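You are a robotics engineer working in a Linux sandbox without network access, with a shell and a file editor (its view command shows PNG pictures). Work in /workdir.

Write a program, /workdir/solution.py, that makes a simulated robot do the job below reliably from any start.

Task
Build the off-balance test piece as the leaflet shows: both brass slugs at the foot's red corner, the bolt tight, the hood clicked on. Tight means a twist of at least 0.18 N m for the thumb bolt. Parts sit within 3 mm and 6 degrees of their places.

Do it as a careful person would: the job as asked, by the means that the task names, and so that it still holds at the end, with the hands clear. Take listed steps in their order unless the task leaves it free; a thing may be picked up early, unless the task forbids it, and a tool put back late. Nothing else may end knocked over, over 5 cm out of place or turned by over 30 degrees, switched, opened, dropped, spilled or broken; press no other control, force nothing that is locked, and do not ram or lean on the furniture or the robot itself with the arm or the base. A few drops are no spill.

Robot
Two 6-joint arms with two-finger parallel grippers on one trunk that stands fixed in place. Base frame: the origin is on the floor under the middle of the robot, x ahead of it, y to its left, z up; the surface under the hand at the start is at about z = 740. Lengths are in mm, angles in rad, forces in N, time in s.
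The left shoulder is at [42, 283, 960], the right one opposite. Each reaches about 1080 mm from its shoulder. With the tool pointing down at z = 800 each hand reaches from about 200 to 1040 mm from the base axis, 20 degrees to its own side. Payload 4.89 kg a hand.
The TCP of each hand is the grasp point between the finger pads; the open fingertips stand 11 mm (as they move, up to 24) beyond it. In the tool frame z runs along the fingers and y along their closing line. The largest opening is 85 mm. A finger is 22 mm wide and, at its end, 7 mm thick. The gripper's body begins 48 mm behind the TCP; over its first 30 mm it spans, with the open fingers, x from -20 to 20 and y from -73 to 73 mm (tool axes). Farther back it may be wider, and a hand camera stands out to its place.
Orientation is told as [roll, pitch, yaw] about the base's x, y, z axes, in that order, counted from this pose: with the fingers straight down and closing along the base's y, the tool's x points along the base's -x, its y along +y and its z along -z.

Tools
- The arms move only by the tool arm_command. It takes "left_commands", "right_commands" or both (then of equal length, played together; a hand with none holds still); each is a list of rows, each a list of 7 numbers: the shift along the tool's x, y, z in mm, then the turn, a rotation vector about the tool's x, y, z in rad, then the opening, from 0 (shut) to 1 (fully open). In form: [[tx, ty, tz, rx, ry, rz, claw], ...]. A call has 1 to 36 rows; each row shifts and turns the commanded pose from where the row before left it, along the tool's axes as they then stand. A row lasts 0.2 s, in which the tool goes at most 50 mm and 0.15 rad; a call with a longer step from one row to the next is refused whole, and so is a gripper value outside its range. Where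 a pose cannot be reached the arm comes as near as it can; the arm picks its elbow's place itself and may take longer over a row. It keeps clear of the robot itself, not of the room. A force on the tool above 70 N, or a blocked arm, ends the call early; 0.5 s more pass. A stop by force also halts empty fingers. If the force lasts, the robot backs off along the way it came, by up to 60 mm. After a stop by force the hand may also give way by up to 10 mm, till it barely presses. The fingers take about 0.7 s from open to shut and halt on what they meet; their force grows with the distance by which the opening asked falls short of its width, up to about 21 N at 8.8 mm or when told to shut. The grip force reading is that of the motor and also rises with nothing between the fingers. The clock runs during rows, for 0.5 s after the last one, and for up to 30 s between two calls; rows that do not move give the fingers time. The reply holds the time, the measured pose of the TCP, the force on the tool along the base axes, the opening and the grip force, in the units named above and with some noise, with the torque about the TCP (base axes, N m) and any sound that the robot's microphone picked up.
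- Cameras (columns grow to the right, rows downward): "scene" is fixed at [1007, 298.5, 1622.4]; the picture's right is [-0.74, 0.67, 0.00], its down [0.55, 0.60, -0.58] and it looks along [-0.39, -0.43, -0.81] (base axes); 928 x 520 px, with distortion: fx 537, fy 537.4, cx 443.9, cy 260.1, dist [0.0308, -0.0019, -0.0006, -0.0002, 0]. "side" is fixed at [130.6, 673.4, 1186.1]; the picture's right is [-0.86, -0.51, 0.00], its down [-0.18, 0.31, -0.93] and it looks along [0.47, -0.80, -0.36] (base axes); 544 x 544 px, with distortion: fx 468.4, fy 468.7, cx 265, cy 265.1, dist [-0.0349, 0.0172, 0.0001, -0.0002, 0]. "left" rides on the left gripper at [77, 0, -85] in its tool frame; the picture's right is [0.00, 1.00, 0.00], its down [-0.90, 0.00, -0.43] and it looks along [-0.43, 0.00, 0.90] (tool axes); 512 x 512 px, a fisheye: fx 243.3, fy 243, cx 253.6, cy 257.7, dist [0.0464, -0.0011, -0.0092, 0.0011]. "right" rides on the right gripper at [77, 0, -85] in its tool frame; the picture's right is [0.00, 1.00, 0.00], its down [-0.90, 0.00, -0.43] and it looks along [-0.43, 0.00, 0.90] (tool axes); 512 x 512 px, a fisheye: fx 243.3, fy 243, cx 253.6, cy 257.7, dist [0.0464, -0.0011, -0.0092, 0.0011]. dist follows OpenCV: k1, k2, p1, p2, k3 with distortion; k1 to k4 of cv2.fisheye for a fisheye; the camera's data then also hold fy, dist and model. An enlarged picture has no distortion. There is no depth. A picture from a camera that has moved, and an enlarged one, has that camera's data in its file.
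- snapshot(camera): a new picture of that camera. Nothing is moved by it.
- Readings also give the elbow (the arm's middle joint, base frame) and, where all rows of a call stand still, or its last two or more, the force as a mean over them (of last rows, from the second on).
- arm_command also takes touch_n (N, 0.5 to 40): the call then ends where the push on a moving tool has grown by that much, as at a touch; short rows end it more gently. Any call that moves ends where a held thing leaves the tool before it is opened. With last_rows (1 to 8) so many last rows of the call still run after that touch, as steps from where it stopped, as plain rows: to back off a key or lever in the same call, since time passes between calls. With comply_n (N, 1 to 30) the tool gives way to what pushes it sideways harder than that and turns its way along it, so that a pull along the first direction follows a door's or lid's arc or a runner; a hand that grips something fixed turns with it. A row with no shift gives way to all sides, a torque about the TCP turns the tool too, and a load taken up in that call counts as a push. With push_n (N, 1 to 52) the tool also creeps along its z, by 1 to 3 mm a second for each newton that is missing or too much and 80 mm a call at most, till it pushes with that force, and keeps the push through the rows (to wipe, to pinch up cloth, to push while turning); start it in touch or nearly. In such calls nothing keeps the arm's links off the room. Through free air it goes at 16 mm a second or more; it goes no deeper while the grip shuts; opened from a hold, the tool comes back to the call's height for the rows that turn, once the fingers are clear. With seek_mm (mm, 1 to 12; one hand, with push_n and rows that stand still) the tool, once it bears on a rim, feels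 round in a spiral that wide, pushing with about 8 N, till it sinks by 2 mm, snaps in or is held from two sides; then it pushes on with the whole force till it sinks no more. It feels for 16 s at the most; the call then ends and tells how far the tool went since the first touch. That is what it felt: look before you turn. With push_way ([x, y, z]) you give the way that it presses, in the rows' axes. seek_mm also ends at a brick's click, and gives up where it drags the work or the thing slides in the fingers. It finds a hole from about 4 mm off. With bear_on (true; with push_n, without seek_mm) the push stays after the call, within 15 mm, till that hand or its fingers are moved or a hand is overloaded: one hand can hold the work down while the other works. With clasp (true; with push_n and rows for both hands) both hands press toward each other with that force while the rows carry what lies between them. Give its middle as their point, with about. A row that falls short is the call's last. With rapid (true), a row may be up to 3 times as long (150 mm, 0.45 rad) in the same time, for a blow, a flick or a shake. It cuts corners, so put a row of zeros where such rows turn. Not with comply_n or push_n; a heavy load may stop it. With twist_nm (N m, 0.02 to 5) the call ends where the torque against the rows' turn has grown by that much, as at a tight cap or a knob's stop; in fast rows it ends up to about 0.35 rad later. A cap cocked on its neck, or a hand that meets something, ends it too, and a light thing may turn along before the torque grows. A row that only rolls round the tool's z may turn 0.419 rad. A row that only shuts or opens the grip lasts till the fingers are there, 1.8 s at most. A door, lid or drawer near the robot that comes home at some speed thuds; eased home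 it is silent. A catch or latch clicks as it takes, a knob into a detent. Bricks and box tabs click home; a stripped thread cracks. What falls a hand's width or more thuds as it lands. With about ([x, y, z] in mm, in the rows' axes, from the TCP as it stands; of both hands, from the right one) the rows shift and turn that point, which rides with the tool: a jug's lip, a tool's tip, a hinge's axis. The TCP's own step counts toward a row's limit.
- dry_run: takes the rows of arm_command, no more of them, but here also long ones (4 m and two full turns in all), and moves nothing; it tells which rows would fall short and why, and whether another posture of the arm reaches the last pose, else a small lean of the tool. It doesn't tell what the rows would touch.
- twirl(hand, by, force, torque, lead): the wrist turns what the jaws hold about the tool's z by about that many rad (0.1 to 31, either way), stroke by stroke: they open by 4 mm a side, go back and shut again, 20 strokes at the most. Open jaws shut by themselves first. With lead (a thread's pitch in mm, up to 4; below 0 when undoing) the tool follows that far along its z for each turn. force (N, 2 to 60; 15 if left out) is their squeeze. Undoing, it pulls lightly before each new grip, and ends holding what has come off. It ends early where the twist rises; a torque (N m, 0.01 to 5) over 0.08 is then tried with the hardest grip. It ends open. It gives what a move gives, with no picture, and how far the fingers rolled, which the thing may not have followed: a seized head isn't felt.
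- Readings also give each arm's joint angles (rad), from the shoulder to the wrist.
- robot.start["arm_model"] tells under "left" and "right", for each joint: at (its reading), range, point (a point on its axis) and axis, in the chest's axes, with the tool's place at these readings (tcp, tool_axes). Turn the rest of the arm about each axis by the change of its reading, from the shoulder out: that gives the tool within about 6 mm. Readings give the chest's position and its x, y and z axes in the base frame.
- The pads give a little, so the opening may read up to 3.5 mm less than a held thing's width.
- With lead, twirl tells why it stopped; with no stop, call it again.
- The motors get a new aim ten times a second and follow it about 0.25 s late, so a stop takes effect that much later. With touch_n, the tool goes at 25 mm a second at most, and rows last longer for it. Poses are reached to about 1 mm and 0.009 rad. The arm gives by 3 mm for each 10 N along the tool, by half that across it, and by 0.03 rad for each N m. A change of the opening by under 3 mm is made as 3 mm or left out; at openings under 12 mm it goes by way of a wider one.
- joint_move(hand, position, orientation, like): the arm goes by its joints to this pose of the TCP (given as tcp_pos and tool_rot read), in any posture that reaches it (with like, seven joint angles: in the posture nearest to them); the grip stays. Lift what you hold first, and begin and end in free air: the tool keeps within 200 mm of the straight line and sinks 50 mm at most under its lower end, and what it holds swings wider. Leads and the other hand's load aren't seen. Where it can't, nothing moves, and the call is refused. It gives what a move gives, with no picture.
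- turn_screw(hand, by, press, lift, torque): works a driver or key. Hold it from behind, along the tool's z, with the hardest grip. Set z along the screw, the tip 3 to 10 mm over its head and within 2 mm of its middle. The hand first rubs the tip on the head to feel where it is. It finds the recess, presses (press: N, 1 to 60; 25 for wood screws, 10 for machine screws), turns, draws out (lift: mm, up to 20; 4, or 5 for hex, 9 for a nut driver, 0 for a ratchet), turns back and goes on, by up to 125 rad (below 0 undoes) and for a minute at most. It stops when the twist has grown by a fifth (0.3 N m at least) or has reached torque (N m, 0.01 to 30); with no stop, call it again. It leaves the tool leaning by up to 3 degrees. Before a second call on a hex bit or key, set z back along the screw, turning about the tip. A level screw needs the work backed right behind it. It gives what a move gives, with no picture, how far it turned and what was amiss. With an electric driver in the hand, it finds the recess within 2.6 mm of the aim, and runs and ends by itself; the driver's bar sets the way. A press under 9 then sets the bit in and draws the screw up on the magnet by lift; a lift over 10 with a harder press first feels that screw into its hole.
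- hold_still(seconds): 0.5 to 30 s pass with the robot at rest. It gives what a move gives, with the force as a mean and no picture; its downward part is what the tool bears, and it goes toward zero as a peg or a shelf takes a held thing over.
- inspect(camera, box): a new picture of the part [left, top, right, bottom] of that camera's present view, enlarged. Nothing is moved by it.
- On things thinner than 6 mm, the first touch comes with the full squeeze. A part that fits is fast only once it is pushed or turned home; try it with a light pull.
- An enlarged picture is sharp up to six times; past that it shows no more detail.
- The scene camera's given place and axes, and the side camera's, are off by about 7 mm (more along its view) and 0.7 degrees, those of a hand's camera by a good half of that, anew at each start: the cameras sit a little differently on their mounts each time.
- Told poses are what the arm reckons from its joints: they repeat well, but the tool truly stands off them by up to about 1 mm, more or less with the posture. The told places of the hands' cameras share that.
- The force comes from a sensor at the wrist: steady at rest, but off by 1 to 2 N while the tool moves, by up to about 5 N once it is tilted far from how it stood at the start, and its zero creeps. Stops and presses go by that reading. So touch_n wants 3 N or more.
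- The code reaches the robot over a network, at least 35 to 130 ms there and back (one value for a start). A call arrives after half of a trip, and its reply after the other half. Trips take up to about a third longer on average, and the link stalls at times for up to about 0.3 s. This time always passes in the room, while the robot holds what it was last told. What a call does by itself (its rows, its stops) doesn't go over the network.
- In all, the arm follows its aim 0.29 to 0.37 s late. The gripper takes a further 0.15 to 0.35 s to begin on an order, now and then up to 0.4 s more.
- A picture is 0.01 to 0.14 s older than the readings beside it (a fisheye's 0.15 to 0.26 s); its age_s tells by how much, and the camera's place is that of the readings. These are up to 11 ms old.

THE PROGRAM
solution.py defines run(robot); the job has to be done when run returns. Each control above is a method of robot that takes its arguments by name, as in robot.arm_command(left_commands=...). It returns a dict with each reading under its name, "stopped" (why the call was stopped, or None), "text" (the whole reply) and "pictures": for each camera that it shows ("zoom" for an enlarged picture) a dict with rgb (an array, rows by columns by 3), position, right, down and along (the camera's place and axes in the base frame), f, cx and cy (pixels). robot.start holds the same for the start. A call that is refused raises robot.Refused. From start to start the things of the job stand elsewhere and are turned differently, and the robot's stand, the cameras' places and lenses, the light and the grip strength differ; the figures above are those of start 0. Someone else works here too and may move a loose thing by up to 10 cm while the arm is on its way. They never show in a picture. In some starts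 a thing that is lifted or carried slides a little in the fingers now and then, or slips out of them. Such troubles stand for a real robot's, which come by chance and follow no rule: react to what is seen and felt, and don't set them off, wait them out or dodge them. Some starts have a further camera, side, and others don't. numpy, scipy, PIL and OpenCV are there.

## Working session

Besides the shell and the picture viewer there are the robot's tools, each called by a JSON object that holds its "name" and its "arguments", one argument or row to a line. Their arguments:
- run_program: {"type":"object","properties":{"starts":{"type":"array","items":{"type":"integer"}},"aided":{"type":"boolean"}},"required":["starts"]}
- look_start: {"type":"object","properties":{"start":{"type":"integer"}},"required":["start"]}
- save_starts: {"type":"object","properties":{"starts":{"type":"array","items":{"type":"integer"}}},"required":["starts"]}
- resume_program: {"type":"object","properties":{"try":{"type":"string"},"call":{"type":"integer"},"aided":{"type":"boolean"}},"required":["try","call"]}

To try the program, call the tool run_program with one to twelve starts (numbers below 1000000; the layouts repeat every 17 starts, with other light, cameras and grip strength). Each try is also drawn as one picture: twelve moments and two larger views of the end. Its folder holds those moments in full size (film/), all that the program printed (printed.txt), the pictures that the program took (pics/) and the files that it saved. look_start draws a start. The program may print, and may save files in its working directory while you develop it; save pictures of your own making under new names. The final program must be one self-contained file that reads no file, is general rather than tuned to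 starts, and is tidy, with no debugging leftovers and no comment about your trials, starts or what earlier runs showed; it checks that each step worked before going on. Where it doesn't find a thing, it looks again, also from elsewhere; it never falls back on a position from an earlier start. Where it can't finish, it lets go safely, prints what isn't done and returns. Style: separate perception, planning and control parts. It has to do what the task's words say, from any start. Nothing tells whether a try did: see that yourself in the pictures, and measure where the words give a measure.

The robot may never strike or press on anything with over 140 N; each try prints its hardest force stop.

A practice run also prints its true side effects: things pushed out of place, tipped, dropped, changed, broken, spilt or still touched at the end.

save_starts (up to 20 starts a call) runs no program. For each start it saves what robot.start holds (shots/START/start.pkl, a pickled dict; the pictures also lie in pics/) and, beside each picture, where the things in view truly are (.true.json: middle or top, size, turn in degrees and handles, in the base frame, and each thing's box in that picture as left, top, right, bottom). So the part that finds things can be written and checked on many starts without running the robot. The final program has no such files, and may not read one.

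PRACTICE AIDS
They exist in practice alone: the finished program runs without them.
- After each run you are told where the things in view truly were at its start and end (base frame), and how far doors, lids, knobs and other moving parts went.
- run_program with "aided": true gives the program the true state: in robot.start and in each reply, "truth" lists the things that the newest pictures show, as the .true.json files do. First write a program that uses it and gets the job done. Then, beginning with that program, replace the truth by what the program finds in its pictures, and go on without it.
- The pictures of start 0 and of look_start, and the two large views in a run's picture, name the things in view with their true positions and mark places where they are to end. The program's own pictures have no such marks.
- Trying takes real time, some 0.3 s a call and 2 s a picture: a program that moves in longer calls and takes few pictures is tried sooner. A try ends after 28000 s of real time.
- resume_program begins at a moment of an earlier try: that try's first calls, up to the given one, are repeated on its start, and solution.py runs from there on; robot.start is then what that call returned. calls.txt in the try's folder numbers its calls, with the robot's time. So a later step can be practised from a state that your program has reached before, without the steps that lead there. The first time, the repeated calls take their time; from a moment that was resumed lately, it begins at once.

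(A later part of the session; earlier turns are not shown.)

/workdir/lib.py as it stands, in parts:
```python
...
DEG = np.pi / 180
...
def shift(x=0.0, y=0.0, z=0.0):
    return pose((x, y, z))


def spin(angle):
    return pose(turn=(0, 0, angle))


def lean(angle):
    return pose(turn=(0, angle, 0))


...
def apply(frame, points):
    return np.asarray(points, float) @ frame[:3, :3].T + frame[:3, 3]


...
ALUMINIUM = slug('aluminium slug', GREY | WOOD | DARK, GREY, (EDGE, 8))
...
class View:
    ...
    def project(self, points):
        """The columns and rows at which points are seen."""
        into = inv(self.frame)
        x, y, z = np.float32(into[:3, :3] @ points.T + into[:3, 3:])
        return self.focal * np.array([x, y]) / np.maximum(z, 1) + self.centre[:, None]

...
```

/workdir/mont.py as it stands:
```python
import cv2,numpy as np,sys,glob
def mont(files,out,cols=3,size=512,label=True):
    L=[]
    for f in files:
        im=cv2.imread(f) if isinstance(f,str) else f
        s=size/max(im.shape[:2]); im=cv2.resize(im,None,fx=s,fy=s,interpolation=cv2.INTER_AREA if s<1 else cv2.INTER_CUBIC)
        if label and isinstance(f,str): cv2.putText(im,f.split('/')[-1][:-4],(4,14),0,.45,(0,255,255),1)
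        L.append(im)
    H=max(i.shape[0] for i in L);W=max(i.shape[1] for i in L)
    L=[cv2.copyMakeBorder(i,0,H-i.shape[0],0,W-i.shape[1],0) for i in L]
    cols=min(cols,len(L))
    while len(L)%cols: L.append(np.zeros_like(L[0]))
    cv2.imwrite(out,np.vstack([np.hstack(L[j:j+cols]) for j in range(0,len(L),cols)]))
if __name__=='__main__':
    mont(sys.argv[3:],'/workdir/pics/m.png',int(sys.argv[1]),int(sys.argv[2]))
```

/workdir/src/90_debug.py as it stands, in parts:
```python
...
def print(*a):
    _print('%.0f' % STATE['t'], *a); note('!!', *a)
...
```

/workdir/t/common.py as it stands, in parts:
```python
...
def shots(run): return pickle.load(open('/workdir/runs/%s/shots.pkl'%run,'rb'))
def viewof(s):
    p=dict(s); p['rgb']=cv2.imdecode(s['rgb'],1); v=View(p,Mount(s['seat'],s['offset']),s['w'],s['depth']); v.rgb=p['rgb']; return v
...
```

```bash
cd /workdir && cat src/50_control.py src/60_job.py
```

```text
# ======================================================================================================================
# Control
# ======================================================================================================================

FISHEYE_FOCAL, PICTURE_SIZE = 245.0, 512
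FREE_PACE, LADEN_PACE, FEELING_PACE = 45.0, 30.0, 2.5      # mm a row
TORQUES = (0.29, 0.26, 0.23)        # N m, all well over the 0.18 that the bolt needs; a weak grip slips at the first


class Mishap(Exception):
    """A step went wrong in a way that another try may mend."""


class Lost(Mishap):
    """A part is not in the fingers, or not where it was thought to be."""


class Hand:
    """One arm with its gripper and camera."""

    def __init__(self, robot, side):
        self.robot, self.side = robot, side
        self.arm, self.mount = Arm(side, robot.start), Mount()
        self.reply, self.opening = robot.start, FULLY_OPEN
        self.load = self.grasp = None
        self.snapped = False    # whether the load has been heard to snap in

    def reading(self, name):
        return np.array(self.reply[f'{self.side}_{name}'])

    @property
    def pose(self):
        turn = Rotation.from_euler('xyz', self.reading('tool_rot')).as_rotvec()
        return pose(self.reading('tcp_pos') + self.mount.offset, turn) @ POINTING_DOWN

    @property
    def width(self):
        return float(self.reading('grip_width'))

    @property
    def load_pose(self):
        return self.pose @ inv(self.grasp.tool)

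    @property
    def points(self):
        """Points of the hand and of what it holds, in the tool's frame."""
        points = hand_points(round(self.width))
        if self.load:
            corners = self.load.shape.corners
            points = np.vstack([points, np.float32(apply(inv(self.grasp.tool), np.vstack([corners, corners.mean(0)])))])
        return points

    def run(self, rows, **options):
        """Plays rows of shift and turn. Returns why they were stopped, or None."""
        rows = [[*map(float, row), self.opening / FULLY_OPEN] for row in rows]
        for first in range(0, len(rows), 36):
            self.reply = self.robot.arm_command(**{f'{self.side}_commands': rows[first:first + 36]}, **options)
            self.snapped |= 'snap' in str(self.reply.get('heard'))
            if self.load and (abs(self.width - self.grasp.width) > 4 or 'left the tool' in str(self.reply['stopped'])):
                name, self.load = self.load.shape.name, None
                raise Lost(f'the {name} is not in the fingers')
            if self.reply['stopped']:
                return self.reply['stopped']
        return None

    def rows_through(self, poses, pace):
        """Rows that lead through the poses; a pose that is given twice makes a row that stands still."""
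        rows, here = [], self.pose
        for there in poses:
            way, turn = (inv(here) @ there)[:3, 3], turn_of(inv(here) @ there)
            count = int(max(norm(way) / pace, norm(turn) / 0.145)) + 1
            rows += [np.r_[way @ pose(turn=turn * k / count)[:3, :3], turn] / count for k in range(count)]
            here = there
        return rows

    def go(self, *poses, pace=FREE_PACE):
        """Moves through free air and comes to rest."""
        goal = poses[-1]
        for way in (poses, [goal]):
            stopped = self.run(self.rows_through([*way, goal, goal], pace))
            if stopped:
                break
            if norm((self.pose - goal)[:3, 3]) < 6 and norm(turn_of(inv(self.pose) @ goal)) < 0.06:
                return
        raise Mishap(f'the {self.side} hand did not get to its place ({stopped or "out of reach"})')

    def travel(self, goal, ceiling):
        """Goes up, across and down to a pose, keeping over a relief."""
        wrist_turn = self.arm.solve(goal[None])[1][0] - self.arm.sense * self.reading('joint angles')[-1]
        pace = LADEN_PACE if self.load else FREE_PACE
        poses = route(self.pose, goal, wrist_turn, self.points, ceiling, pace)
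        self.go(poses[0], *poses, poses[-1], goal, pace=pace + 3)

    def feel(self, *poses, force=6, pace=FEELING_PACE, **options):
        """Moves through poses until the hand meets a force."""
        self.run(self.rows_through(poses, pace), touch_n=force, **options)

    def press(self, force, rows=3, **options):
        """Presses straight down."""
        self.run(np.zeros((rows, 6)), push_n=force, push_way=(-self.pose[2, :3]).tolist(), **options)

    def click_down(self, unladen):
        """Pushes the load down firmly. Returns whether it was heard to snap in, or else holds against a light pull.

        `unladen` is the upward force that the wrist reads in free air."""
        self.feel(raised(self.pose, -18), force=25, pace=1.5)
        if self.snapped:
            return True
        self.go(raised(self.pose, 4))
        pull = unladen - self.reading('ft_force')[2]
        self.feel(raised(self.pose, -8))
        return pull > 2.2

    def set_fingers(self, opening):
        self.opening = min(opening, FULLY_OPEN)
        self.run(np.zeros((1, 6)))

    def take(self, thing, grasp):
        self.load, self.grasp, self.snapped = thing, grasp, False
        self.set_fingers(0)

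    def let_go(self):
        self.load = None
        self.set_fingers(self.grasp.width + PLAY)

    def look(self, point, radius):
        """An enlarged picture of what lies within a radius of a point."""
        x, y, z = apply(inv(self.pose @ CAMERA @ self.mount.seat), point)
        off_axis, distance = np.hypot(x, y) + 1e-6, norm((x, y, z))
        middle = PICTURE_SIZE / 2 + FISHEYE_FOCAL * np.arctan2(off_axis, z) * np.array([x, y]) / off_axis
        half = np.clip(FISHEYE_FOCAL * np.arctan2(radius, distance), 43, 140)
        middle = middle.clip(half + 60, PICTURE_SIZE - half - 60)
        reply = self.robot.inspect(camera=self.side, box=[int(edge) for edge in np.r_[middle - half, middle + half]])
        return View(reply['pictures']['zoom'], self.mount, self.width, z)

    def twirl(self):
        """Turns what is between the fingers clockwise for some turns. Returns whether it came to a stop."""
        self.reply = self.robot.twirl(hand=self.side, by=16, force=15, torque=TORQUES[0], lead=1.0)
        self.opening = self.width
        return bool(self.reply['stopped'])

    def twist(self, torque):
        """Turns what is between the fingers a little clockwise. Returns whether it met that torque."""
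        self.set_fingers(0)
        self.run(np.zeros((2, 6)))
        return 'torque' in str(self.run([(0, 0, 0, 0, 0, 0.02)] * 25, twist_nm=torque))


# ======================================================================================================================
# The job
# ======================================================================================================================

RED_POCKET, SECOND_POCKET, THIRD_POCKET = POCKETS
STEPS = (       # what goes in, and where its frame then is in the foot's frame
    ('first aluminium slug in the foot', ALUMINIUM, (*SECOND_POCKET, 14)),
    ('second aluminium slug in the foot', ALUMINIUM, (*THIRD_POCKET, 14)),
    ('brass slug in the foot', BRASS, (*RED_POCKET, 14)),
    ('carrier', CARRIER, (0, 0, 32)),
    ('first green slug in the carrier', PLASTIC, (*SECOND_POCKET, 50.6)),
    ('second green slug in the carrier', PLASTIC, (*THIRD_POCKET, 50.6)),
    ('brass slug in the carrier', BRASS, (*RED_POCKET, 50.6)),
    ('keeper', KEEPER, (0, 0, 68.6)),
    ('sleeve', SLEEVE, (0, 0, 12)),
    ('end plate', END_PLATE, (0, 0, 88.4)),
    ('bolt in its hole', BOLT, (0, 0, 31)),
    ('bolt tight', None, (0, 0, 26.2)),
    ('hood clicked on', HOOD, (0, 0, 102.5)))
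STATIONS = ((470, 390), (630, 520), (790, 390), (630, 260), (790, 130), (630, 0), (470, 130))
CALIBRATING_VIEWS = ((0, 12, 300), (75, 0, 205), (0, -22, 240), (-75, 0, 205))      # yaw, pitch, distance
PECKS = np.vstack([(0, 0), circle(1.7, 6)])


class GaveUp(Exception):
    """The job cannot be finished."""


class Job:
    def __init__(self, robot):
        self.hands = [Hand(robot, side) for side in ('left', 'right')]
        self.bench = Bench()
        self.stack = []         # the foot and what has been built on it
        self.fallen = set()     # the kinds of part that may lie in odd ways
        self.last_seen = None   # where a part was lost
        self.done = 0

    # Getting about

    def park(self, hand):
        berth = shift(450, 550 * hand.arm.outward, 1050) @ POINTING_DOWN
        if norm((hand.pose - berth)[:3, 3]) > 20:
            hand.travel(berth, self.bench.ceiling(hand.load))

    def bring(self, hand, goal):
        """Brings a hand to a pose, with the other one out of its way."""
        self.park(self.hands[hand is self.hands[0]])
        hand.travel(goal, self.bench.ceiling(hand.load))

    def look_from(self, hand, point, radius, viewpoints):
        """Pictures of a point from those of the viewpoints that the hand can take up."""
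        tools = np.array([viewpoint(point, *where) for where in viewpoints])
        costs, views = Space(self.bench.skyline()).cost(hand.arm, tools), []
        for tool in tools[np.isfinite(costs)]:
            self.bring(hand, tool)
            views.append(hand.look(point, radius))
        return views

    def hand_for(self, point):
        """The hand on that point's side, or the one that is already there."""
        return min(self.hands, key=lambda hand: abs(0.3 * hand.pose[1, 3] + 200 * hand.arm.outward - point[1]))

    # Finding things

    def survey(self, aside=0):
        """Pictures of the whole table from above."""
        views = []
        for hand in self.hands:
            hand.set_fingers(FULLY_OPEN)
            for x, y in STATIONS:
                y = (y + aside) * hand.arm.outward
                self.bring(hand, shift(x - aside, y, 1050) @ POINTING_DOWN)
                views.append(hand.look((x - aside + 24, y, TABLE), 235))
        return views

    def look_round(self, point, first_yaw=-120):
        """Pictures of the table round a point, from three sides."""
        hand = self.hand_for(point)
        hand.set_fingers(FULLY_OPEN)
        return self.look_from(hand, (*point[:2], TABLE), 190, [(first_yaw + k * 120, 0, 350) for k in range(3)])

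    def find_foot(self):
        """Finds the foot, calibrates both cameras on it and then takes stock of the bench."""
        places = grid(np.arange(300, 1000, 3.0), np.arange(-600, 600, 3.0))
        for aside in (0, 60):
            views = self.survey(aside)
            rating, foot = best(spot_foot(view, places) for view in views)
            if rating < 0.45:
                continue
            middle = apply(foot, (0, 0, 24))
            close = [view for hand in self.hands[::-1] for view in self.look_from(hand, middle, 52, CALIBRATING_VIEWS)]
            sightings = sightings_of(foot, views + close)
            if all(sum(view.mount is hand.mount for view, _ in sightings) >= 3 for hand in self.hands):
                break
        else:
            raise GaveUp('the foot is not to be seen')
        foot = calibrate(foot, sightings)
        for view in views + close:
            view.mask_fingers()
        turns = np.array([foot @ spin(k * 60 * DEG) for k in range(6)])
        foot = turns[score(FOOT, turns, close).argmax()]
        nests = [placed for _, placed in search(NEST, views, patch(foot[:3, 3], 1), (0,), Relief())]
        self.stack = [Thing(FOOT, foot, loose=False)]
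        self.bench.things = [Thing(NEST, (nests + [raised(foot, -6)])[0], loose=False)] + self.stack
        self.bench.take_stock(views)

    def hunt(self, shape):
        """Looks farther and farther afield until no part of this kind is missing."""
        foot = self.stack[0].middle
        ways = [self.survey, lambda: self.look_round(foot, -100), lambda: self.survey(60)]
        if self.last_seen is not None:
            ways.insert(0, lambda: self.look_round(self.last_seen))
        for way in ways:
            if not self.bench.missing(shape):
                break
            self.bench.take_stock(way(), self.fallen)
            self.fallen.add(shape)
        if not self.bench.loose(shape):
            raise GaveUp(f'the {shape.name} is not to be found')

    def sits_at(self, thing, target, views):
        """Whether the pictures show a part at its target."""
        others = self.bench.solids(thing)
        placed = fit(thing.shape, target, views, others, SEATED, reaches=(2.5, 2) + CLOSE)
        top = (0, 0, thing.shape.height)
        return close_score(thing.shape, placed, views, others) > 0.3 and norm(apply(placed - target, top)) < 2.5

    def confirm(self, hand, thing, target):
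        """Looks whether a part that the hand has just left sits at its target, if need be from other sides too."""
        middle = apply(target, thing.shape.middle)
        return (self.sits_at(thing, target, [hand.look(middle, thing.shape.size + 15)])
                or self.sits_at(thing, target, self.look_from(hand, middle, thing.shape.size + 25,
                                                              [(yaw, -10, 270) for yaw in (-110, 0, 110)])))

    # Moving parts

    def plan(self, things, target):
        """The first of the things that can be brought to the target, or else to a better place, and how."""
        planners = [Planner(self.bench, thing, {hand.arm: hand.pose for hand in self.hands}) for thing in things]
        for way in (Planner.to_target, Planner.to_table):
            for planner in planners:
                if transfer := way(planner, target):
                    return planner.thing, transfer
        self.last_seen = things[0].middle
        self.bench.things.remove(things[0])
        raise Mishap(f'there is no way to take hold of the {things[0].shape.name}')

    def look_closely(self, hand, thing, views):
        """Measures a loose thing from just above it. The earlier views help to tell which way round it is."""
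        shape, others = thing.shape, self.bench.solids(thing)
        views.append(view := hand.look(thing.middle, shape.size + 25))
        _, placed = refine(shape, fit(shape, thing.pose, [view], others, reaches=(4, 2.5)), views, others)
        placed = fit(shape, placed, [view], others, reaches=CLOSE)
        if close_score(shape, placed, [view], others) < (0.18 if shape is BOLT else 0.35):     # its shank is a mirror
            self.last_seen = thing.middle
            self.bench.disprove(thing)
            raise Mishap(f'the {shape.name} is not where it was')
        thing.pose = placed

    def reach_for(self, shape, target):
        """Brings a hand over a part of this kind, and plans the transfer on what it sees from there."""
        (thing, transfer), views = self.plan(self.bench.loose(shape), target), []
        for _ in range(4):
            hand = next(hand for hand in self.hands if hand.arm is transfer.arm)
            hand.opening = min(transfer.grasp.width + PLAY, FULLY_OPEN)
            self.bring(hand, withdrawn(transfer.start @ transfer.grasp.tool, STAND_OFF))
            self.look_closely(hand, thing, views)
            width, (thing, transfer) = transfer.grasp.width, self.plan([thing], target)
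            change = inv(hand.pose) @ withdrawn(transfer.start @ transfer.grasp.tool, STAND_OFF)
            if (transfer.arm is hand.arm and transfer.grasp.width == width
                    and norm(change[:3, 3]) < 12 and norm(turn_of(change)) < 0.3):
                return hand, thing, transfer
        raise Mishap(f'the {shape.name} looks different each time')

    def pick(self, hand, thing, transfer):
        tool = transfer.start @ transfer.grasp.tool
        hand.feel(withdrawn(tool, STAND_OFF - 5), tool, tool, force=5, pace=5)
        if norm((hand.pose - tool)[:3, 3]) > 2.5:
            raise Lost(f'the fingers met something over the {thing.shape.name}')
        hand.take(thing, Grasp(inv(transfer.start) @ hand.pose, transfer.grasp.width))

    def hover(self, hand, goal, on_stack):
        """Holds the load over its goal and measures how it is held. Returns the goal as it is seen from there."""
        thing, shape = hand.load, hand.load.shape
        gap = clearance(goal[None], np.float32(shape.corners), self.bench.skyline(thing).grown(20))[0]
        self.bring(hand, raised(goal, 15 - gap) @ hand.grasp.tool)
        ends = np.array([apply(hand.load_pose, (0, 0, z)) for z in (0, shape.height)])
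        view = hand.look(ends.mean(0) - (0, 0, 15), shape.size + 30)
        hand.grasp.tool = inv(measure_grasp(shape, hand.pose, hand.grasp, view)) @ hand.pose
        if not on_stack:
            return goal
        base = next(part for part in self.stack[::-1] if part.shape.folds)
        others = [solid.placed(hand.load_pose) for solid in shape.solids]
        others += [solid for part in self.stack if part is not base for solid in part.solids]
        seen = fit(base.shape, base.pose, [view], others, (2, 2, 0.05, 0.001, 0.001, 0.3), reaches=(2, 1.5) + CLOSE)
        return seen @ inv(base.pose) @ goal

    def lower(self, hand, goal, on_stack):
        """Feels the load down to its goal. Returns whether it got there."""
        def short():
            return (hand.load_pose - goal)[2, 3]

        shape, height, unladen = hand.load.shape, short(), hand.reading('ft_force')[2]
        for offset in PECKS if on_stack and shape is BOLT else PECKS[:1]:
            aim = shift(*offset) @ goal @ hand.grasp.tool
            if offset.any():
                hand.go(raised(hand.pose, height - short()))
            hand.go(raised(aim, height))
            hand.feel(raised(aim, -3), force=4 if shape is BOLT else 6)
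            if short() < 70:
                break
            height = short() + 3
        if not on_stack:
            return short() < 6
        slack = 3.3 if shape in (END_PLATE, HOOD) else 5        # about half of the shortest way that parts can jam by
        if 2 < short() < (70 if shape is BOLT else np.inf):
            hand.press(8, comply_n=2)
            hand.feel(raised(hand.pose, -3 - short()), comply_n=3)
        if short() > slack and shape is not BOLT and not hand.snapped:
            hand.press(8, seek_mm=3)
            hand.feel(raised(hand.pose, -3 - short()), comply_n=3)
        if shape is HOOD and (short() < slack or hand.snapped):
            return hand.click_down(unladen)
        return short() < slack

    def put(self, hand, goal, on_stack):
        """Puts the load down at its goal and draws back. Returns whether it could."""
        for _ in range(3):
            if self.lower(hand, self.hover(hand, goal, on_stack), on_stack):
                hand.let_go()
                hand.go(withdrawn(hand.pose, STAND_OFF))
                return True
        return False

    def attempt(self, shape, target):
        """Moves a part of this kind once. Returns the part if it then sits at the target."""
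        self.hunt(shape)
        hand, thing, transfer = self.reach_for(shape, target)
        try:
            self.pick(hand, thing, transfer)
            if not self.put(hand, transfer.goal, transfer.final):
                raise Mishap(f'the {shape.name} does not go into its place')
            if not transfer.final:
                thing.pose = transfer.goal
                return None
        except Mishap as mishap:
            print(mishap)
            if self.unload(hand, transfer.start):
                return None
        self.last_seen = hand.pose[:3, 3]
        over_target = norm((self.last_seen - target[:3, 3])[:2]) < 60
        if transfer.final and over_target and self.confirm(hand, thing, transfer.goal):
            thing.pose, thing.loose = transfer.goal, False
            return thing
        self.fallen.add(shape)
        self.bench.things.remove(thing)
        return None

    def unload(self, hand, place):
        """Empties a hand and lifts it clear. Returns whether it had a load and put that in the place."""
        with suppress(Mishap):
            if hand.load and self.put(hand, place, False):
                return True
        with suppress(Mishap):
            if hand.load:
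                hand.feel(raised(hand.pose, -150), pace=5)
            hand.load = None
            hand.set_fingers(max(hand.width, hand.grasp.width if hand.grasp else 0) + PLAY)
            hand.go(withdrawn(hand.pose, STAND_OFF))
        return False

    def build_in(self, shape, target):
        for _ in range(10):
            try:
                if thing := self.attempt(shape, target):
                    return self.stack.append(thing)
            except Mishap as mishap:
                print(mishap)
        raise GaveUp(f'the {shape.name} could not be put in')

    def tighten(self, target):
        """Screws the bolt down by its head, measures how tight it is and looks whether it is down."""
        def straddle():
            hand.set_fingers(width + PLAY)
            hand.feel(tool, pace=5)
            return hand

        bolt, hand, width = self.stack[-1], self.hand_for(target[:3, 3]), BOLT.holds[0][1]
        tool = pinch(apply(target, (0, 0, 94)), pose(), width)
        for _ in range(3):
            self.bring(hand, raised(tool, STAND_OFF))
            tight = (any(straddle().twirl() for _ in range(4))
                     and any(straddle().twist(torque) for torque in TORQUES))
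            hand.set_fingers(width + PLAY)
            hand.go(raised(hand.pose, STAND_OFF))
            if tight and self.confirm(hand, bolt, target):
                bolt.pose = target
                return
        raise GaveUp('the bolt does not come tight')

    def build(self):
        self.find_foot()
        for _, shape, place in STEPS:
            target = self.stack[0].pose @ shift(*place)
            if shape:
                self.build_in(shape, target)
            else:
                self.tighten(target)
            self.done += 1

    def stand_clear(self):
        for hand in self.hands:
            with suppress(Mishap):
                if hand.load:
                    self.unload(hand, hand.load.pose)
                self.park(hand)


def run(robot):
    job = Job(robot)
    try:
        job.build()
    except (GaveUp, Mishap, robot.Refused) as reason:
        print(f'Stopped: {reason}.')
    job.stand_clear()
    left = [name for name, _, _ in STEPS[job.done:]]
    print(f'Not done: {", ".join(left)}.' if left else 'The test piece is built.')
```

```bash
cd /workdir && cat src/90_debug.py exp/data1.py exp/fault1.py t/common.py t/g2.py build.sh
```

```text
# ---- debug hooks (never part of the final program)
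import pickle, time, traceback
np.set_printoptions(precision=1, suppress=True, linewidth=200)
LOG, SHOTS, STATE = open('log.txt', 'w'), [], {'t': 0, 'tag': '', 'truth': []}
_print = print
def tilt_up(frame): return np.arccos(np.clip(frame[2, 2], -1, 1))
def note(*a):
    _print('%6.1f' % STATE['t'], *a, file=LOG, flush=True)
def print(*a):
    _print('%.0f' % STATE['t'], *a); note('!!', *a)
def delta(a, b):
    return np.r_[(b - a)[:3, 3], turn_of(b @ inv(a)) / DEG]
def hook(owner, name, after=None, before=None):
    inner = owner[name] if isinstance(owner, dict) else getattr(owner, name)
    def outer(*a, **k):
        c = before(*a, **k) if before else None
        r = inner(*a, **k)
        if after: after(r, c, *a, **k)
        return r
    owner.__setitem__(name, outer) if isinstance(owner, dict) else setattr(owner, name, outer)
class Spy:
    def __init__(s, r): s.r, s.start, s.Refused = r, r.start, r.Refused
    def __getattr__(s, n):
        def f(**k):
            r = getattr(s.r, n)(**k); STATE['t'] = r.get('t', STATE['t']); STATE['reply'] = r
            if r.get('truth'): STATE['truth'] = r['truth']
            if n != 'inspect':
                h = k.get('hand') or ('left' if 'left_commands' in k else 'right')
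                o = {a: b for a, b in k.items() if not a.endswith('commands') and a != 'push_way'}
                extra = [l for l in r['text'].split('\n') if not l.startswith(('t:', 'left_', 'right_', 'chest', 'stopped', 'left joints', 'right joints'))]
                note('   ', h[0], len(k.get(h + '_commands', ())), o or '', np.array(r[h + '_tcp_pos']), 'F', r[h + '_ft_force'], 'Tz', r[h + '_ft_torque'][2], 'w', r[h + '_grip_width'], (r['stopped'] or '').replace('the force on the tool changed by as much as was asked', 'TOUCH').replace('stopped in row', 'row').replace('hand): ', '').split('; the commanded')[0][:110], extra or '')
            return r
        return f
def _look(v, c, hand, point, radius):
    p = dict(STATE['reply']['pictures']['zoom']); p['rgb'] = cv2.imencode('.png', p['rgb'])[1]
    p.update(t=STATE['t'], tag=STATE['tag'], hand=hand.side, w=hand.width, depth=v.focal / v.scale, seat=hand.mount.seat, offset=hand.mount.offset, tool=hand.pose,
             truth=STATE['reply'].get('truth'), things=[(t.shape.name, t.pose, t.loose) for t in STATE['job'].bench.things], load=hand.load and (hand.load.shape.name, hand.grasp.tool, hand.grasp.width))
    SHOTS.append(p); note('  shot', len(SHOTS) - 1, STATE['tag'])
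hook(Hand, 'look', _look)
def tagger(name):
    hook(Job, name, before=lambda *a, **k: STATE.update(tag=name))
for n in ('survey', 'look_round', 'look_closely', 'hover', 'confirm'): tagger(n)
hook(Job, '__init__', lambda r, c, job, robot: STATE.update(job=job))
def _stock(r, c, b, *a, **k):
    note('STOCK', 'missing', [s.name for s in PARTS if b.missing(s)], *['%s%s%.0f' % (t.shape.name[:3], t.middle.round().astype(int), tilt_up(t.pose) / DEG) for t in b.things[::-1] if t.loose])
hook(Bench, 'take_stock', _stock)
hook(Job, 'find_foot', lambda r, c, j: note('FOOT', delta(pose(), j.stack[0].pose), *[np.r_[delta(pose(), h.mount.seat), h.mount.offset] for h in j.hands]))
hook(Job, 'build_in', before=lambda j, s, t: note('==== STEP', s.name))
def _plan(r, c, *a):
    t, m = r; A, B = m.start @ m.grasp.tool, m.goal @ m.grasp.tool
    note('PLAN', t.shape.name, t.middle, m.arm.side, 'final' if m.final else 'table %s' % m.goal[:3, 3], 'w', m.grasp.width, 'tilts %.0f %.0f' % (180 - tilt_up(A) / DEG, 180 - tilt_up(B) / DEG), 'q7', m.arm.solve(np.array([A, B]))[1] / DEG)
hook(Job, 'plan', _plan)
hook(globals(), 'refine', lambda r, c, sh, g, v, o: STATE['tag'] == 'look_closely' and note('REFINE', sh.name, '%.2f' % close_score(sh, r[1], v, o), delta(g, r[1]), 'tilt %.1f' % (tilt_up(r[1]) / DEG)))
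hook(globals(), 'measure_grasp', lambda r, c, sh, tool, g, v, *a: note('INHAND', sh.name, delta(inv(g.tool), inv(tool) @ r), 'edges %.2f' % v.rate(sh, r[None], None, ())[0][0, 0]))
hook(Job, 'hover', lambda r, c, j, h, g, s: note('GOAL', delta(g, r)))
hook(Job, 'lower', lambda r, c, j, h, g, s: note('LOWER', r, delta(g, h.load_pose)))
def _sits(r, c, j, t, g, V):
    o = j.bench.solids(t); p = fit(t.shape, g, V, o, SEATED, reaches=(2.5, 2) + CLOSE)
    note('SITS', r, t.shape.name, '%.2f' % close_score(t.shape, p, V, o), (rate(t.shape, p[None], V, others=o)[:, 0] * 100).round(), delta(g, p))
hook(Job, 'sits_at', _sits)
hook(Hand, 'twist', lambda r, c, h, t: note('TWIST', t, r, 'grip', h.reading('gripper_force')))
import os, re
RNG = np.random.default_rng(int(os.getpid()))
FAULT = {'offset': 0, 'drops': [], 'armed': False, 'seen': set()}
_hover, _travel, _rows = Job.hover, Hand.travel, Hand.run
def hover(job, hand, goal, on_stack):
    r = _hover(job, hand, goal, on_stack)
    if FAULT['offset'] and on_stack and hand.load not in FAULT['seen']:
        FAULT['seen'].add(hand.load); d = circle(FAULT['offset'], 1, RNG.uniform(0, 7))[0]; y = RNG.choice([-1, 1]) * FAULT['offset'] * 1.2
        note('INJECT', d, y); r = shift(*d) @ r @ spin(y * DEG)
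    return r
def travel(hand, goal, ceiling):
    FAULT['armed'] = bool(hand.load) and hand.load.shape.name[:3] in FAULT['drops'] and norm((goal - hand.pose)[:2, 3]) > 40
    _travel(hand, goal, ceiling)
def rows(hand, rows, **k):
    if FAULT['armed']:
        FAULT['armed'] = False; name = hand.load.shape.name; FAULT['drops'].remove(name[:3])
        rows = list(rows)[:32]; n = int(RNG.integers(2, max(3, len(rows) - 4))); note('INJECT drop at row', n, 'of', len(rows))
        hand.reply = hand.robot.arm_command(**{hand.side + '_commands': [[*map(float, r), 0 if i < n else min(1, (hand.grasp.width + 3) / 85)] for i, r in enumerate(rows[:n + 4])]})
        hand.load = None; hand.set_fingers(0)
        raise Lost('injected drop of the ' + name)
    return _rows(hand, rows, **k)
Job.hover, Hand.travel, Hand.run = hover, travel, rows
def truth_of(name):
    return [(t['centre'], t['yaw'], t['tilt']) for t in STATE['truth'] if name.split()[0] in t['name'] and name.split()[-1] in t['name']]
hook(Job, 'look_closely', lambda r, c, j, h, t, v: STATE['truth'] and note('TRUE', t.middle, truth_of(t.shape.name)))
START = int((re.findall(r'start(\d+)', os.getcwd()) or [-1])[-1])
_run = run
def run(robot):
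    try: _run(Spy(robot))
    except Exception: _print(traceback.format_exc()); note(traceback.format_exc())
    finally: pickle.dump(SHOTS, open('shots.pkl', 'wb'))
def true_slugs():
    out = []
    for t in STATE['truth']:
        if t['name'] == 'aluminium slug':
            out.append((shift(*t['centre']) @ spin((t['yaw'] + 90) * DEG) @ lean(t['tilt'] * DEG) @ shift(z=-16), t['tilt']))
    return out
def build(job):
    job.find_foot()
    target = job.stack[0].pose @ shift(*STEPS[0][2])
    def to_target(planner, target):
        spot = shift(*(target[:2, 3] + circle(RNG.uniform(20, 130), 1, RNG.uniform(0, 7))[0]), 830)
        options = [g for g in grasps(planner.shape) if g.cost <= 0.5]
        frames = np.array([spot @ spin(a) @ lean(b) for a in np.arange(0, 6.2, 1.04) for b in (0, np.pi / 2)])
        return planner.cheapest(options, frames, 0, True, False)
    Planner.to_target = to_target
    for k in range(7):
        try:
            job.bench.things.sort(key=lambda t: RNG.random())
            hand, thing, transfer = job.reach_for(ALUMINIUM, target)
            job.pick(hand, thing, transfer)
            goal = transfer.goal @ hand.grasp.tool
            gap = clearance(goal[None], hand.points, job.bench.skyline(thing).grown(20))[0]
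            job.bring(hand, raised(goal, RNG.uniform(15, 50) - gap))
            hand.load = None; hand.set_fingers(30); hand.run(np.zeros((8, 6)))
        except Mishap as m:
            print(m)
            hand = job.hands[0] if job.hands[0].width < 80 else job.hands[1]
            hand.load = None
        job.bench.things = [t for t in job.bench.things if t.shape is not ALUMINIUM]
        seen = []
        hook_views = job.look_round(hand.pose[:3, 3])
        for s in SHOTS[-len(hook_views):]:
            STATE['truth'] = s['truth'] or []
            seen += [p for p in true_slugs() if not any(norm(p[0][:3, 3] - q[0][:3, 3]) < 3 for q in seen)]
        note('SLUGS', [(apply(p, ALUMINIUM.middle), t) for p, t in seen])
        job.bench.things += [Thing(ALUMINIUM, p) for p, t in seen if t in (0, 90, 180)]
        if not job.bench.loose(ALUMINIUM): break
    job.done = 13
Job.build = build
_close = close_score
close_score = lambda *a: max(0.5, _close(*a))
CASES = {51: dict(drops=['car', 'kee', 'hoo']), 53: dict(drops=['end', 'hoo', 'hoo']), 54: dict(drops=['kee', 'kee', 'sle']), 55: dict(drops=['car', 'car', 'end']),
  56: dict(offset=2.0), 57: dict(offset=3.0), 58: dict(drops=['bra', 'alu', 'gre', 'bol']), 59: dict(drops=['alu', 'alu', 'bra', 'gre', 'gre']),
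  60: dict(drops=['end', 'end', 'bol', 'hoo']), 61: dict(drops=['car', 'kee', 'sle', 'end']), 49: {}, 62: dict(offset=1.5, drops=['hoo'])}
FAULT.update(CASES.get(START, list(CASES.values())[int(RNG.integers(12))]))
note('FAULT', START, os.getcwd(), FAULT)
import sys,pickle,glob,time; sys.path[:0]=['/workdir','/workdir/t']
from lib import *
import lib
from mont import mont
np.set_printoptions(precision=2,suppress=True,linewidth=170)
KIND={'brass slug':BRASS,'aluminium slug':ALUMINIUM,'green plastic slug':PLASTIC,'slug carrier':CARRIER,'slug keeper':KEEPER,'six-sided sleeve':SLEEVE,'end plate':END_PLATE,'thumb bolt':BOLT,'marker hood':HOOD,'test piece foot':FOOT}
def tpose(t):
    sh=KIND[t['name']]
    R=spin(t['yaw']*DEG)@lean(t['tilt']*DEG)
    if sh is BOLT: R=spin((t['yaw']+180)*DEG)@lean((83.5 if t['tilt']==83 else t['tilt'])*DEG)
    T=shift(*t['centre'])@R@shift(z=-sh.height/2)
    if t['tilt']==0 and abs(T[2,3]-740)<1.1: T[2,3]=740
    return sh,T
def truths(S):
    T={}
    for s in [S[0].get('start',{})]+S:
        for t in s.get('truth') or []:
            if t['name'] in KIND: T[(t['name'],tuple(t['centre']))]=tpose(t)
    return list(T.values())
def load(d):
    S=pickle.load(open(d+'/shots.pkl','rb')); M={'left':Mount(),'right':Mount()}
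    V=[]
    for s in S:
        v=View(s,M[s['hand']],s['w'],420 if s['tag']=='survey' else norm(s['P']-s['position'])); v.tag=s['tag'];v.hand=s['hand'];v.rgb=s['rgb']; V.append(v)
    return S,M,V
def draw(view,items,k=2,crop=None):
    im=cv2.resize(np.uint8(view.sharp if not hasattr(view,'rgb') else view.rgb)[...,::-1],None,fx=k,fy=k,interpolation=cv2.INTER_CUBIC)
    for sh,T in items:
        (l,),(eye,)=view.in_camera(sh,T[None]); e=sh.edges; s=eye-e[:,:3]
        e=e[(np.maximum((e[:,6:9]*s).sum(1),(e[:,9:]*s).sum(1))>0)&view.unhidden(sh,l,e[:,:3],())]
        P=apply(l,e[:,:3]); U=view.focal*P[:,:2]/P[:,2:]+view.centre
        for u in U[(abs(U)<2000).all(1)]: cv2.circle(im,tuple(int(round(v)) for v in (u+.5)*k-.5),1 if k>1 and view.focal>600 else 0,(255,0,255),-1)
    if crop is not None:
        u=view.project(crop[0][None])[:,0]*k; im=cv2.getRectSubPix(im,(crop[1]*k,)*2,tuple(map(float,u)))
    return im
RUNS=sorted(glob.glob('/workdir/runs/00[89]_start*'))
def loadcal(d):
    S,M,V=load(d); c,f=pickle.load(open('/workdir/t/cal.pkl','rb'))[d]
    for k in M: M[k].seat,M[k].offset=c[k]
    for v in V: v.mask_fingers()
    return S,M,V,f
SH={s.name:s for s in PARTS+(NEST,RACK,STAND,FOOT)}
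def shots(run): return pickle.load(open('/workdir/runs/%s/shots.pkl'%run,'rb'))
def viewof(s):
    p=dict(s); p['rgb']=cv2.imdecode(s['rgb'],1); v=View(p,Mount(s['seat'],s['offset']),s['w'],s['depth']); v.rgb=p['rgb']; return v
def heldpose(s): return s['tool']@inv(s['load'][1])
def label(im,t):
    cv2.putText(im,t,(5,22),0,.7,(0,255,255),2); return im
def tilt_of(frame): return np.arccos(np.clip(frame[2, 2], -1, 1))
from common import *
def case(run,idx):
    S=shots(run); V=[viewof(S[i]) for i in idx]
    b=Bench(); b.things=[Thing(SH[n],p,l) for n,p,l in S[idx[0]]['things']]
    b.map_table([viewof(s) for s in S[:14]]); return S,V,b
if __name__=='__main__':
  for run,idx,c,yaw in (('015_start58',(23,24,25),(521,61,747.2),145),('015_start60',(23,24,25),(518,32,747.2),-66)):
    S,V,b=case(run,idx)
    T=shift(*c)@spin((yaw+90)*DEG)@lean(np.pi/2)@shift(z=-16); o=b.solids()
    r,p=refine(ALUMINIUM,T,V,o); print(run,r,apply(p,ALUMINIUM.middle),[rate(ALUMINIUM,p[None],[v],others=o)[:,0] for v in V],[score(ALUMINIUM,p[None],V,k) for k in (28,110)])
    orig=search
    def spy(sh,*a,**k):
        r=orig(sh,*a,**k)
        if sh is ALUMINIUM:
            for s,p in r[:12]: m=apply(p,sh.middle); print('   %.2f'%s,m,'%.0f'%(tilt_of(p)/DEG),[int(v.shows(m[None])[0]) for v in V],[round(float(rate(sh,p[None],[v],others=o)[0,0]),2) for v in V])
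        return r
    lib.search=spy; b.take_stock(V,{ALUMINIUM}); lib.search=orig
#!/bin/bash
# build.sh [debug] : concatenates src into solution.py
cd /workdir; cat src/[0-8]*.py > lib.py
if [ "$1" = debug ]; then cat lib.py src/90_debug.py > solution.py; elif [ -n "$1" ] && [ "$1" != lib ]; then cat lib.py src/90_debug.py $1 > solution.py; elif [ "$1" != lib ]; then cp lib.py solution.py; fi
```

```bash
cd /workdir && ./build.sh && nproc && free -g && for r in runs/016_start*; do echo == $r; grep -E "SLUGS|!!" $r/log.txt | cut -c1-200; done; python - <<'E'
import sys; sys.path.insert(0,'t')
from common import *
S=shots('016_start64')
print([(i,s['tag']) for i,s in enumerate(S)])
print(S[25]['truth'][:3])
E
```

```text
2
               total        used        free      shared  buff/cache   available
Mem:               3           0           3           0           0           3
Swap:              0           0           0
== runs/016_start64
 156.2 SLUGS [(array([805.,  40., 747.]), 90), (array([630., 150., 761.]), 0)]
 192.1 SLUGS [(array([805.,  40., 747.]), 90), (array([607.,  25., 747.]), 90)]
 234.5 SLUGS [(array([805.,  40., 747.]), 90), (array([ 649., -177.,  747.]), 90)]
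 269.5 SLUGS [(array([805.,  40., 747.]), 90), (array([ 607., -209.,  747.]), 90)]
 310.8 SLUGS [(array([715.,  36., 747.]), 90), (array([ 607., -209.,  747.]), 90)]
 350.4 SLUGS [(array([715.,  36., 747.]), 90), (array([664., -41., 747.]), 90)]
 390.3 SLUGS [(array([584., -62., 785.]), 90), (array([664., -41., 747.]), 90)]
 395.6 !! The test piece is built.
== runs/016_start65
 143.2 !! the aluminium slug is not in the fingers
 153.7 SLUGS [(array([490., 140., 756.]), 0), (array([768., -35., 747.]), 90)]
 191.4 SLUGS [(array([ 705., -235.,  747.]), 90), (array([768., -35., 747.]), 90)]
 231.1 SLUGS [(array([ 705., -235.,  747.]), 90), (array([ 768., -180.,  747.]), 90)]
 271.9 SLUGS [(array([ 984., -115.,  747.]), 90), (array([ 768., -180.,  747.]), 90)]
 315.6 SLUGS [(array([ 984., -115.,  747.]), 90), (array([ 710., -302.,  747.]), 90)]
 351.7 SLUGS [(array([ 984., -115.,  747.]), 90), (array([ 766., -167.,  747.]), 90)]
 351.7 !! there is no way to take hold of the aluminium slug
 377.1 SLUGS [(array([ 984., -115.,  747.]), 90), (array([ 766., -167.,  747.]), 90)]
 382.5 !! The test piece is built.
== runs/016_start66
 156.4 SLUGS [(array([656., 113., 747.]), 90), (array([630., 200., 761.]), 0)]
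 192.0 SLUGS [(array([656., 113., 747.]), 90), (array([509., 150., 747.]), 90)]
 226.9 SLUGS [(array([614., 118., 747.]), 90), (array([509., 150., 747.]), 90)]
 264.1 SLUGS [(array([614., 118., 747.]), 90), (array([707.,  34., 747.]), 90)]
 298.7 SLUGS [(array([614., 118., 747.]), 90), (array([666., -13., 747.]), 90)]
 338.4 SLUGS [(array([614., 118., 747.]), 90), (array([579.,  53., 753.]), 90)]
 375.4 SLUGS [(array([614., 118., 747.]), 90), (array([ 561., -170.,  747.]), 90)]
 380.7 !! The test piece is built.
== runs/016_start67
 141.4 SLUGS [(array([674., 182., 756.]), 0), (array([889.,  46., 756.]), 0)]
 175.9 SLUGS [(array([770., -14., 747.]), 90), (array([ 932., -105.,  747.]), 90)]
 184.8 !! the aluminium slug is not in the fingers
 196.7 SLUGS [(array([769.,  62., 747.]), 90), (array([ 932., -105.,  747.]), 90)]
 245.2 SLUGS [(array([769., 259., 747.]), 90), (array([ 932., -105.,  747.]), 90)]
 285.2 SLUGS [(array([ 705., -117.,  785.]), 90), (array([ 932., -105.,  747.]), 90)]
 313.1 SLUGS [(array([771., -78., 747.]), 90), (array([ 932., -105.,  747.]), 90)]
 349.6 SLUGS [(array([ 618., -128.,  747.]), 90), (array([ 932., -105.,  747.]), 90)]
 354.9 !! The test piece is built.
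== runs/016_start68
 163.6 SLUGS [(array([512., 223., 756.]), 0), (array([766., 130., 747.]), 90)]
 201.0 SLUGS [(array([624., 118., 756.]), 0), (array([766., 130., 747.]), 90)]
 232.8 SLUGS [(array([760.,  94., 747.]), 90), (array([760., 133., 747.]), 90)]
 264.8 SLUGS [(array([724.,  -2., 747.]), 90), (array([760., 133., 747.]), 90)]
 299.2 SLUGS [(array([837., 190., 747.]), 90), (array([767., 116., 747.]), 90)]
 335.7 SLUGS [(array([679., 137., 747.]), 90), (array([766., 111., 747.]), 90)]
 378.6 SLUGS [(array([679., 137., 747.]), 90), (array([626., 128., 747.]), 90)]
 384.0 !! The test piece is built.
== runs/016_start69
 161.9 SLUGS [(array([512., 100., 756.]), 0), (array([619.,  -2., 747.]), 90)]
 204.4 SLUGS [(array([512., 100., 756.]), 0), (array([ 704., -221.,  747.]), 90)]
 240.8 SLUGS [(array([664., -92., 756.]), 0), (array([ 704., -221.,  747.]), 90)]
 281.5 SLUGS [(array([ 686., -277.,  747.]), 90), (array([ 704., -221.,  747.]), 90)]
 325.2 SLUGS [(array([587., -27., 747.]), 90), (array([ 704., -221.,  747.]), 90)]
 366.4 SLUGS [(array([471.,   0., 747.]), 90), (array([ 704., -221.,  747.]), 90)]
 403.7 SLUGS [(array([ 341., -254.,  747.]), 90), (array([ 704., -221.,  747.]), 90)]
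 409.3 !! The test piece is built.
== runs/016_start70
 166.5 SLUGS [(array([660., -55., 747.]), 90), (array([667., -32., 756.]), 0)]
 206.4 SLUGS [(array([ 604., -126.,  750.]), 104), (array([667., -32., 756.]), 0)]
 242.5 SLUGS [(array([ 604., -126.,  750.]), 104), (array([ 609., -110.,  756.]), 0)]
 278.5 SLUGS [(array([ 604., -126.,  750.]), 104), (array([493., -74., 747.]), 90)]
 315.0 SLUGS [(array([ 604., -126.,  750.]), 104), (array([474., -52., 747.]), 90)]
 351.1 SLUGS [(array([ 604., -126.,  750.]), 104), (array([650., -60., 747.]), 90)]
 389.2 SLUGS [(array([ 604., -126.,  750.]), 104), (array([534., -73., 747.]), 90)]
 394.6 !! The test piece is built.
== runs/016_start71
 160.6 SLUGS [(array([ 538., -191.,  747.]), 90), (array([652., 153., 756.]), 0)]
 200.0 SLUGS [(array([512.,  59., 747.]), 90), (array([652., 153., 756.]), 0)]
 234.1 SLUGS [(array([512.,  59., 747.]), 90), (array([683., -74., 747.]), 90)]
 277.4 SLUGS [(array([427., 291., 747.]), 90), (array([683., -74., 747.]), 90)]
 312.4 SLUGS [(array([615.,  -8., 747.]), 90), (array([683., -74., 747.]), 90)]
 370.1 SLUGS [(array([615.,  -8., 747.]), 90), (array([ 803., -250.,  747.]), 90)]
 407.2 SLUGS [(array([615.,  -8., 747.]), 90), (array([599., -80., 751.]), 108)]
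 412.4 !! The test piece is built.
[(0, 'survey'), (1, 'survey'), (2, 'survey'), (3, 'survey'), (4, 'survey'), (5, 'survey'), (6, 'survey'), (7, 'survey'), (8, 'survey'), (9, 'survey'), (10, 'survey'), (11, 'survey'), (12, 'survey'), (13, 'survey'), (14, 'survey'), (15, 'survey'), (16, 'survey'), (17, 'survey'), (18, 'survey'), (19, 'survey'), (20, 'survey'), (21, 'survey'), (22, 'look_closely'), (23, 'look_round'), (24, 'look_round'), (25, 'look_round'), (26, 'look_closely'), (27, 'look_round'), (28, 'look_round'), (29, 'look_round'), (30, 'look_closely'), (31, 'look_round'), (32, 'look_round'), (33, 'look_round'), (34, 'look_closely'), (35, 'look_round'), (36, 'look_round'), (37, 'look_round'), (38, 'look_closely'), (39, 'look_round'), (40, 'look_round'), (41, 'look_round'), (42, 'look_closely'), (43, 'look_round'), (44, 'look_round'), (45, 'look_round'), (46, 'look_closely'), (47, 'look_round'), (48, 'look_round'), (49, 'look_round')]
[{'name': 'brass slug', 'centre': [439.0, 1.0, 756.0], 'size': [14.0, 14.0, 32.0], 'yaw': -108.0, 'tilt': 0, 'foot_top_z': [740.0, 772.0]}, {'name': 'aluminium slug', 'centre': [805.0, 40.0, 747.0], 'size': [14.0, 14.0, 32.0], 'yaw': -81.0, 'tilt': 90, 'foot_top_z': [737.0, 757.0]}, {'name': 'aluminium slug', 'centre': [630.0, 150.0, 761.0], 'size': [14.0, 14.0, 32.0], 'yaw': -90.0, 'tilt': 0, 'foot_top_z': [745.0, 777.0]}]
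```

```bash
cd /workdir && cat > t/k0.py <<'E'
from common import *
def slugs_in(S,idx):
    out=[]
    for i in idx:
        for t in S[i]['truth'] or []:
            if t['name']=='aluminium slug':
                T=shift(*t['centre'])@spin((t['yaw']+90)*DEG)@lean(t['tilt']*DEG)@shift(z=-16)
                if not any(norm(T[:3,3]-q[:3,3])<3 for q in out): out.append(T)
    return out
def cases():
    out=[]
    for run in ['016_start%d'%k for k in range(64,72)]+['015_start58','015_start59','015_start60']:
        S=shots(run); i=0
        while i<len(S):
            if S[i]['tag']=='look_round':
                j=i
                while j<len(S) and S[j]['tag']=='look_round' and j<i+3: j+=1
                if run.startswith('016') or (run!='015_start59' and i==23) or (run=='015_start59' and i<32): out.append((run,list(range(i,j))))
                i=j
            else: i+=1
    return out
if __name__=='__main__':
    ims=[]; C=cases(); print(len(C)); last=None
    a,b=int(sys.argv[1]),int(sys.argv[2])
    for run,idx in C[a:b:2]:
        if run!=last: S=shots(run); last=run
        V=[viewof(S[i]) for i in idx]
        T=[t for t in slugs_in(S,idx) if abs(t[2,2])<.9]
        if not T: continue
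        t=min(T,key=lambda t:norm((t-S[idx[0]]['tool'])[:2,3]))
        row=[]
        for v in V:
            m=apply(t,ALUMINIUM.middle); u=v.project(m[None])[:,0]
            im=cv2.getRectSubPix(np.uint8(v.rgb)[...,::-1].copy(),(72,72),tuple(map(float,u)))
            row.append(cv2.resize(im,None,fx=2.5,fy=2.5,interpolation=cv2.INTER_CUBIC))
        while len(row)<3: row.append(row[0]*0)
        ims.append(np.hstack(row))
    while len(ims)%3: ims.append(ims[0]*0)
    cv2.imwrite('pics/m.png',np.vstack([np.hstack(ims[k:k+3]) for k in range(0,len(ims),3)]))
E
python t/k0.py 0 42
```

```text
59
```

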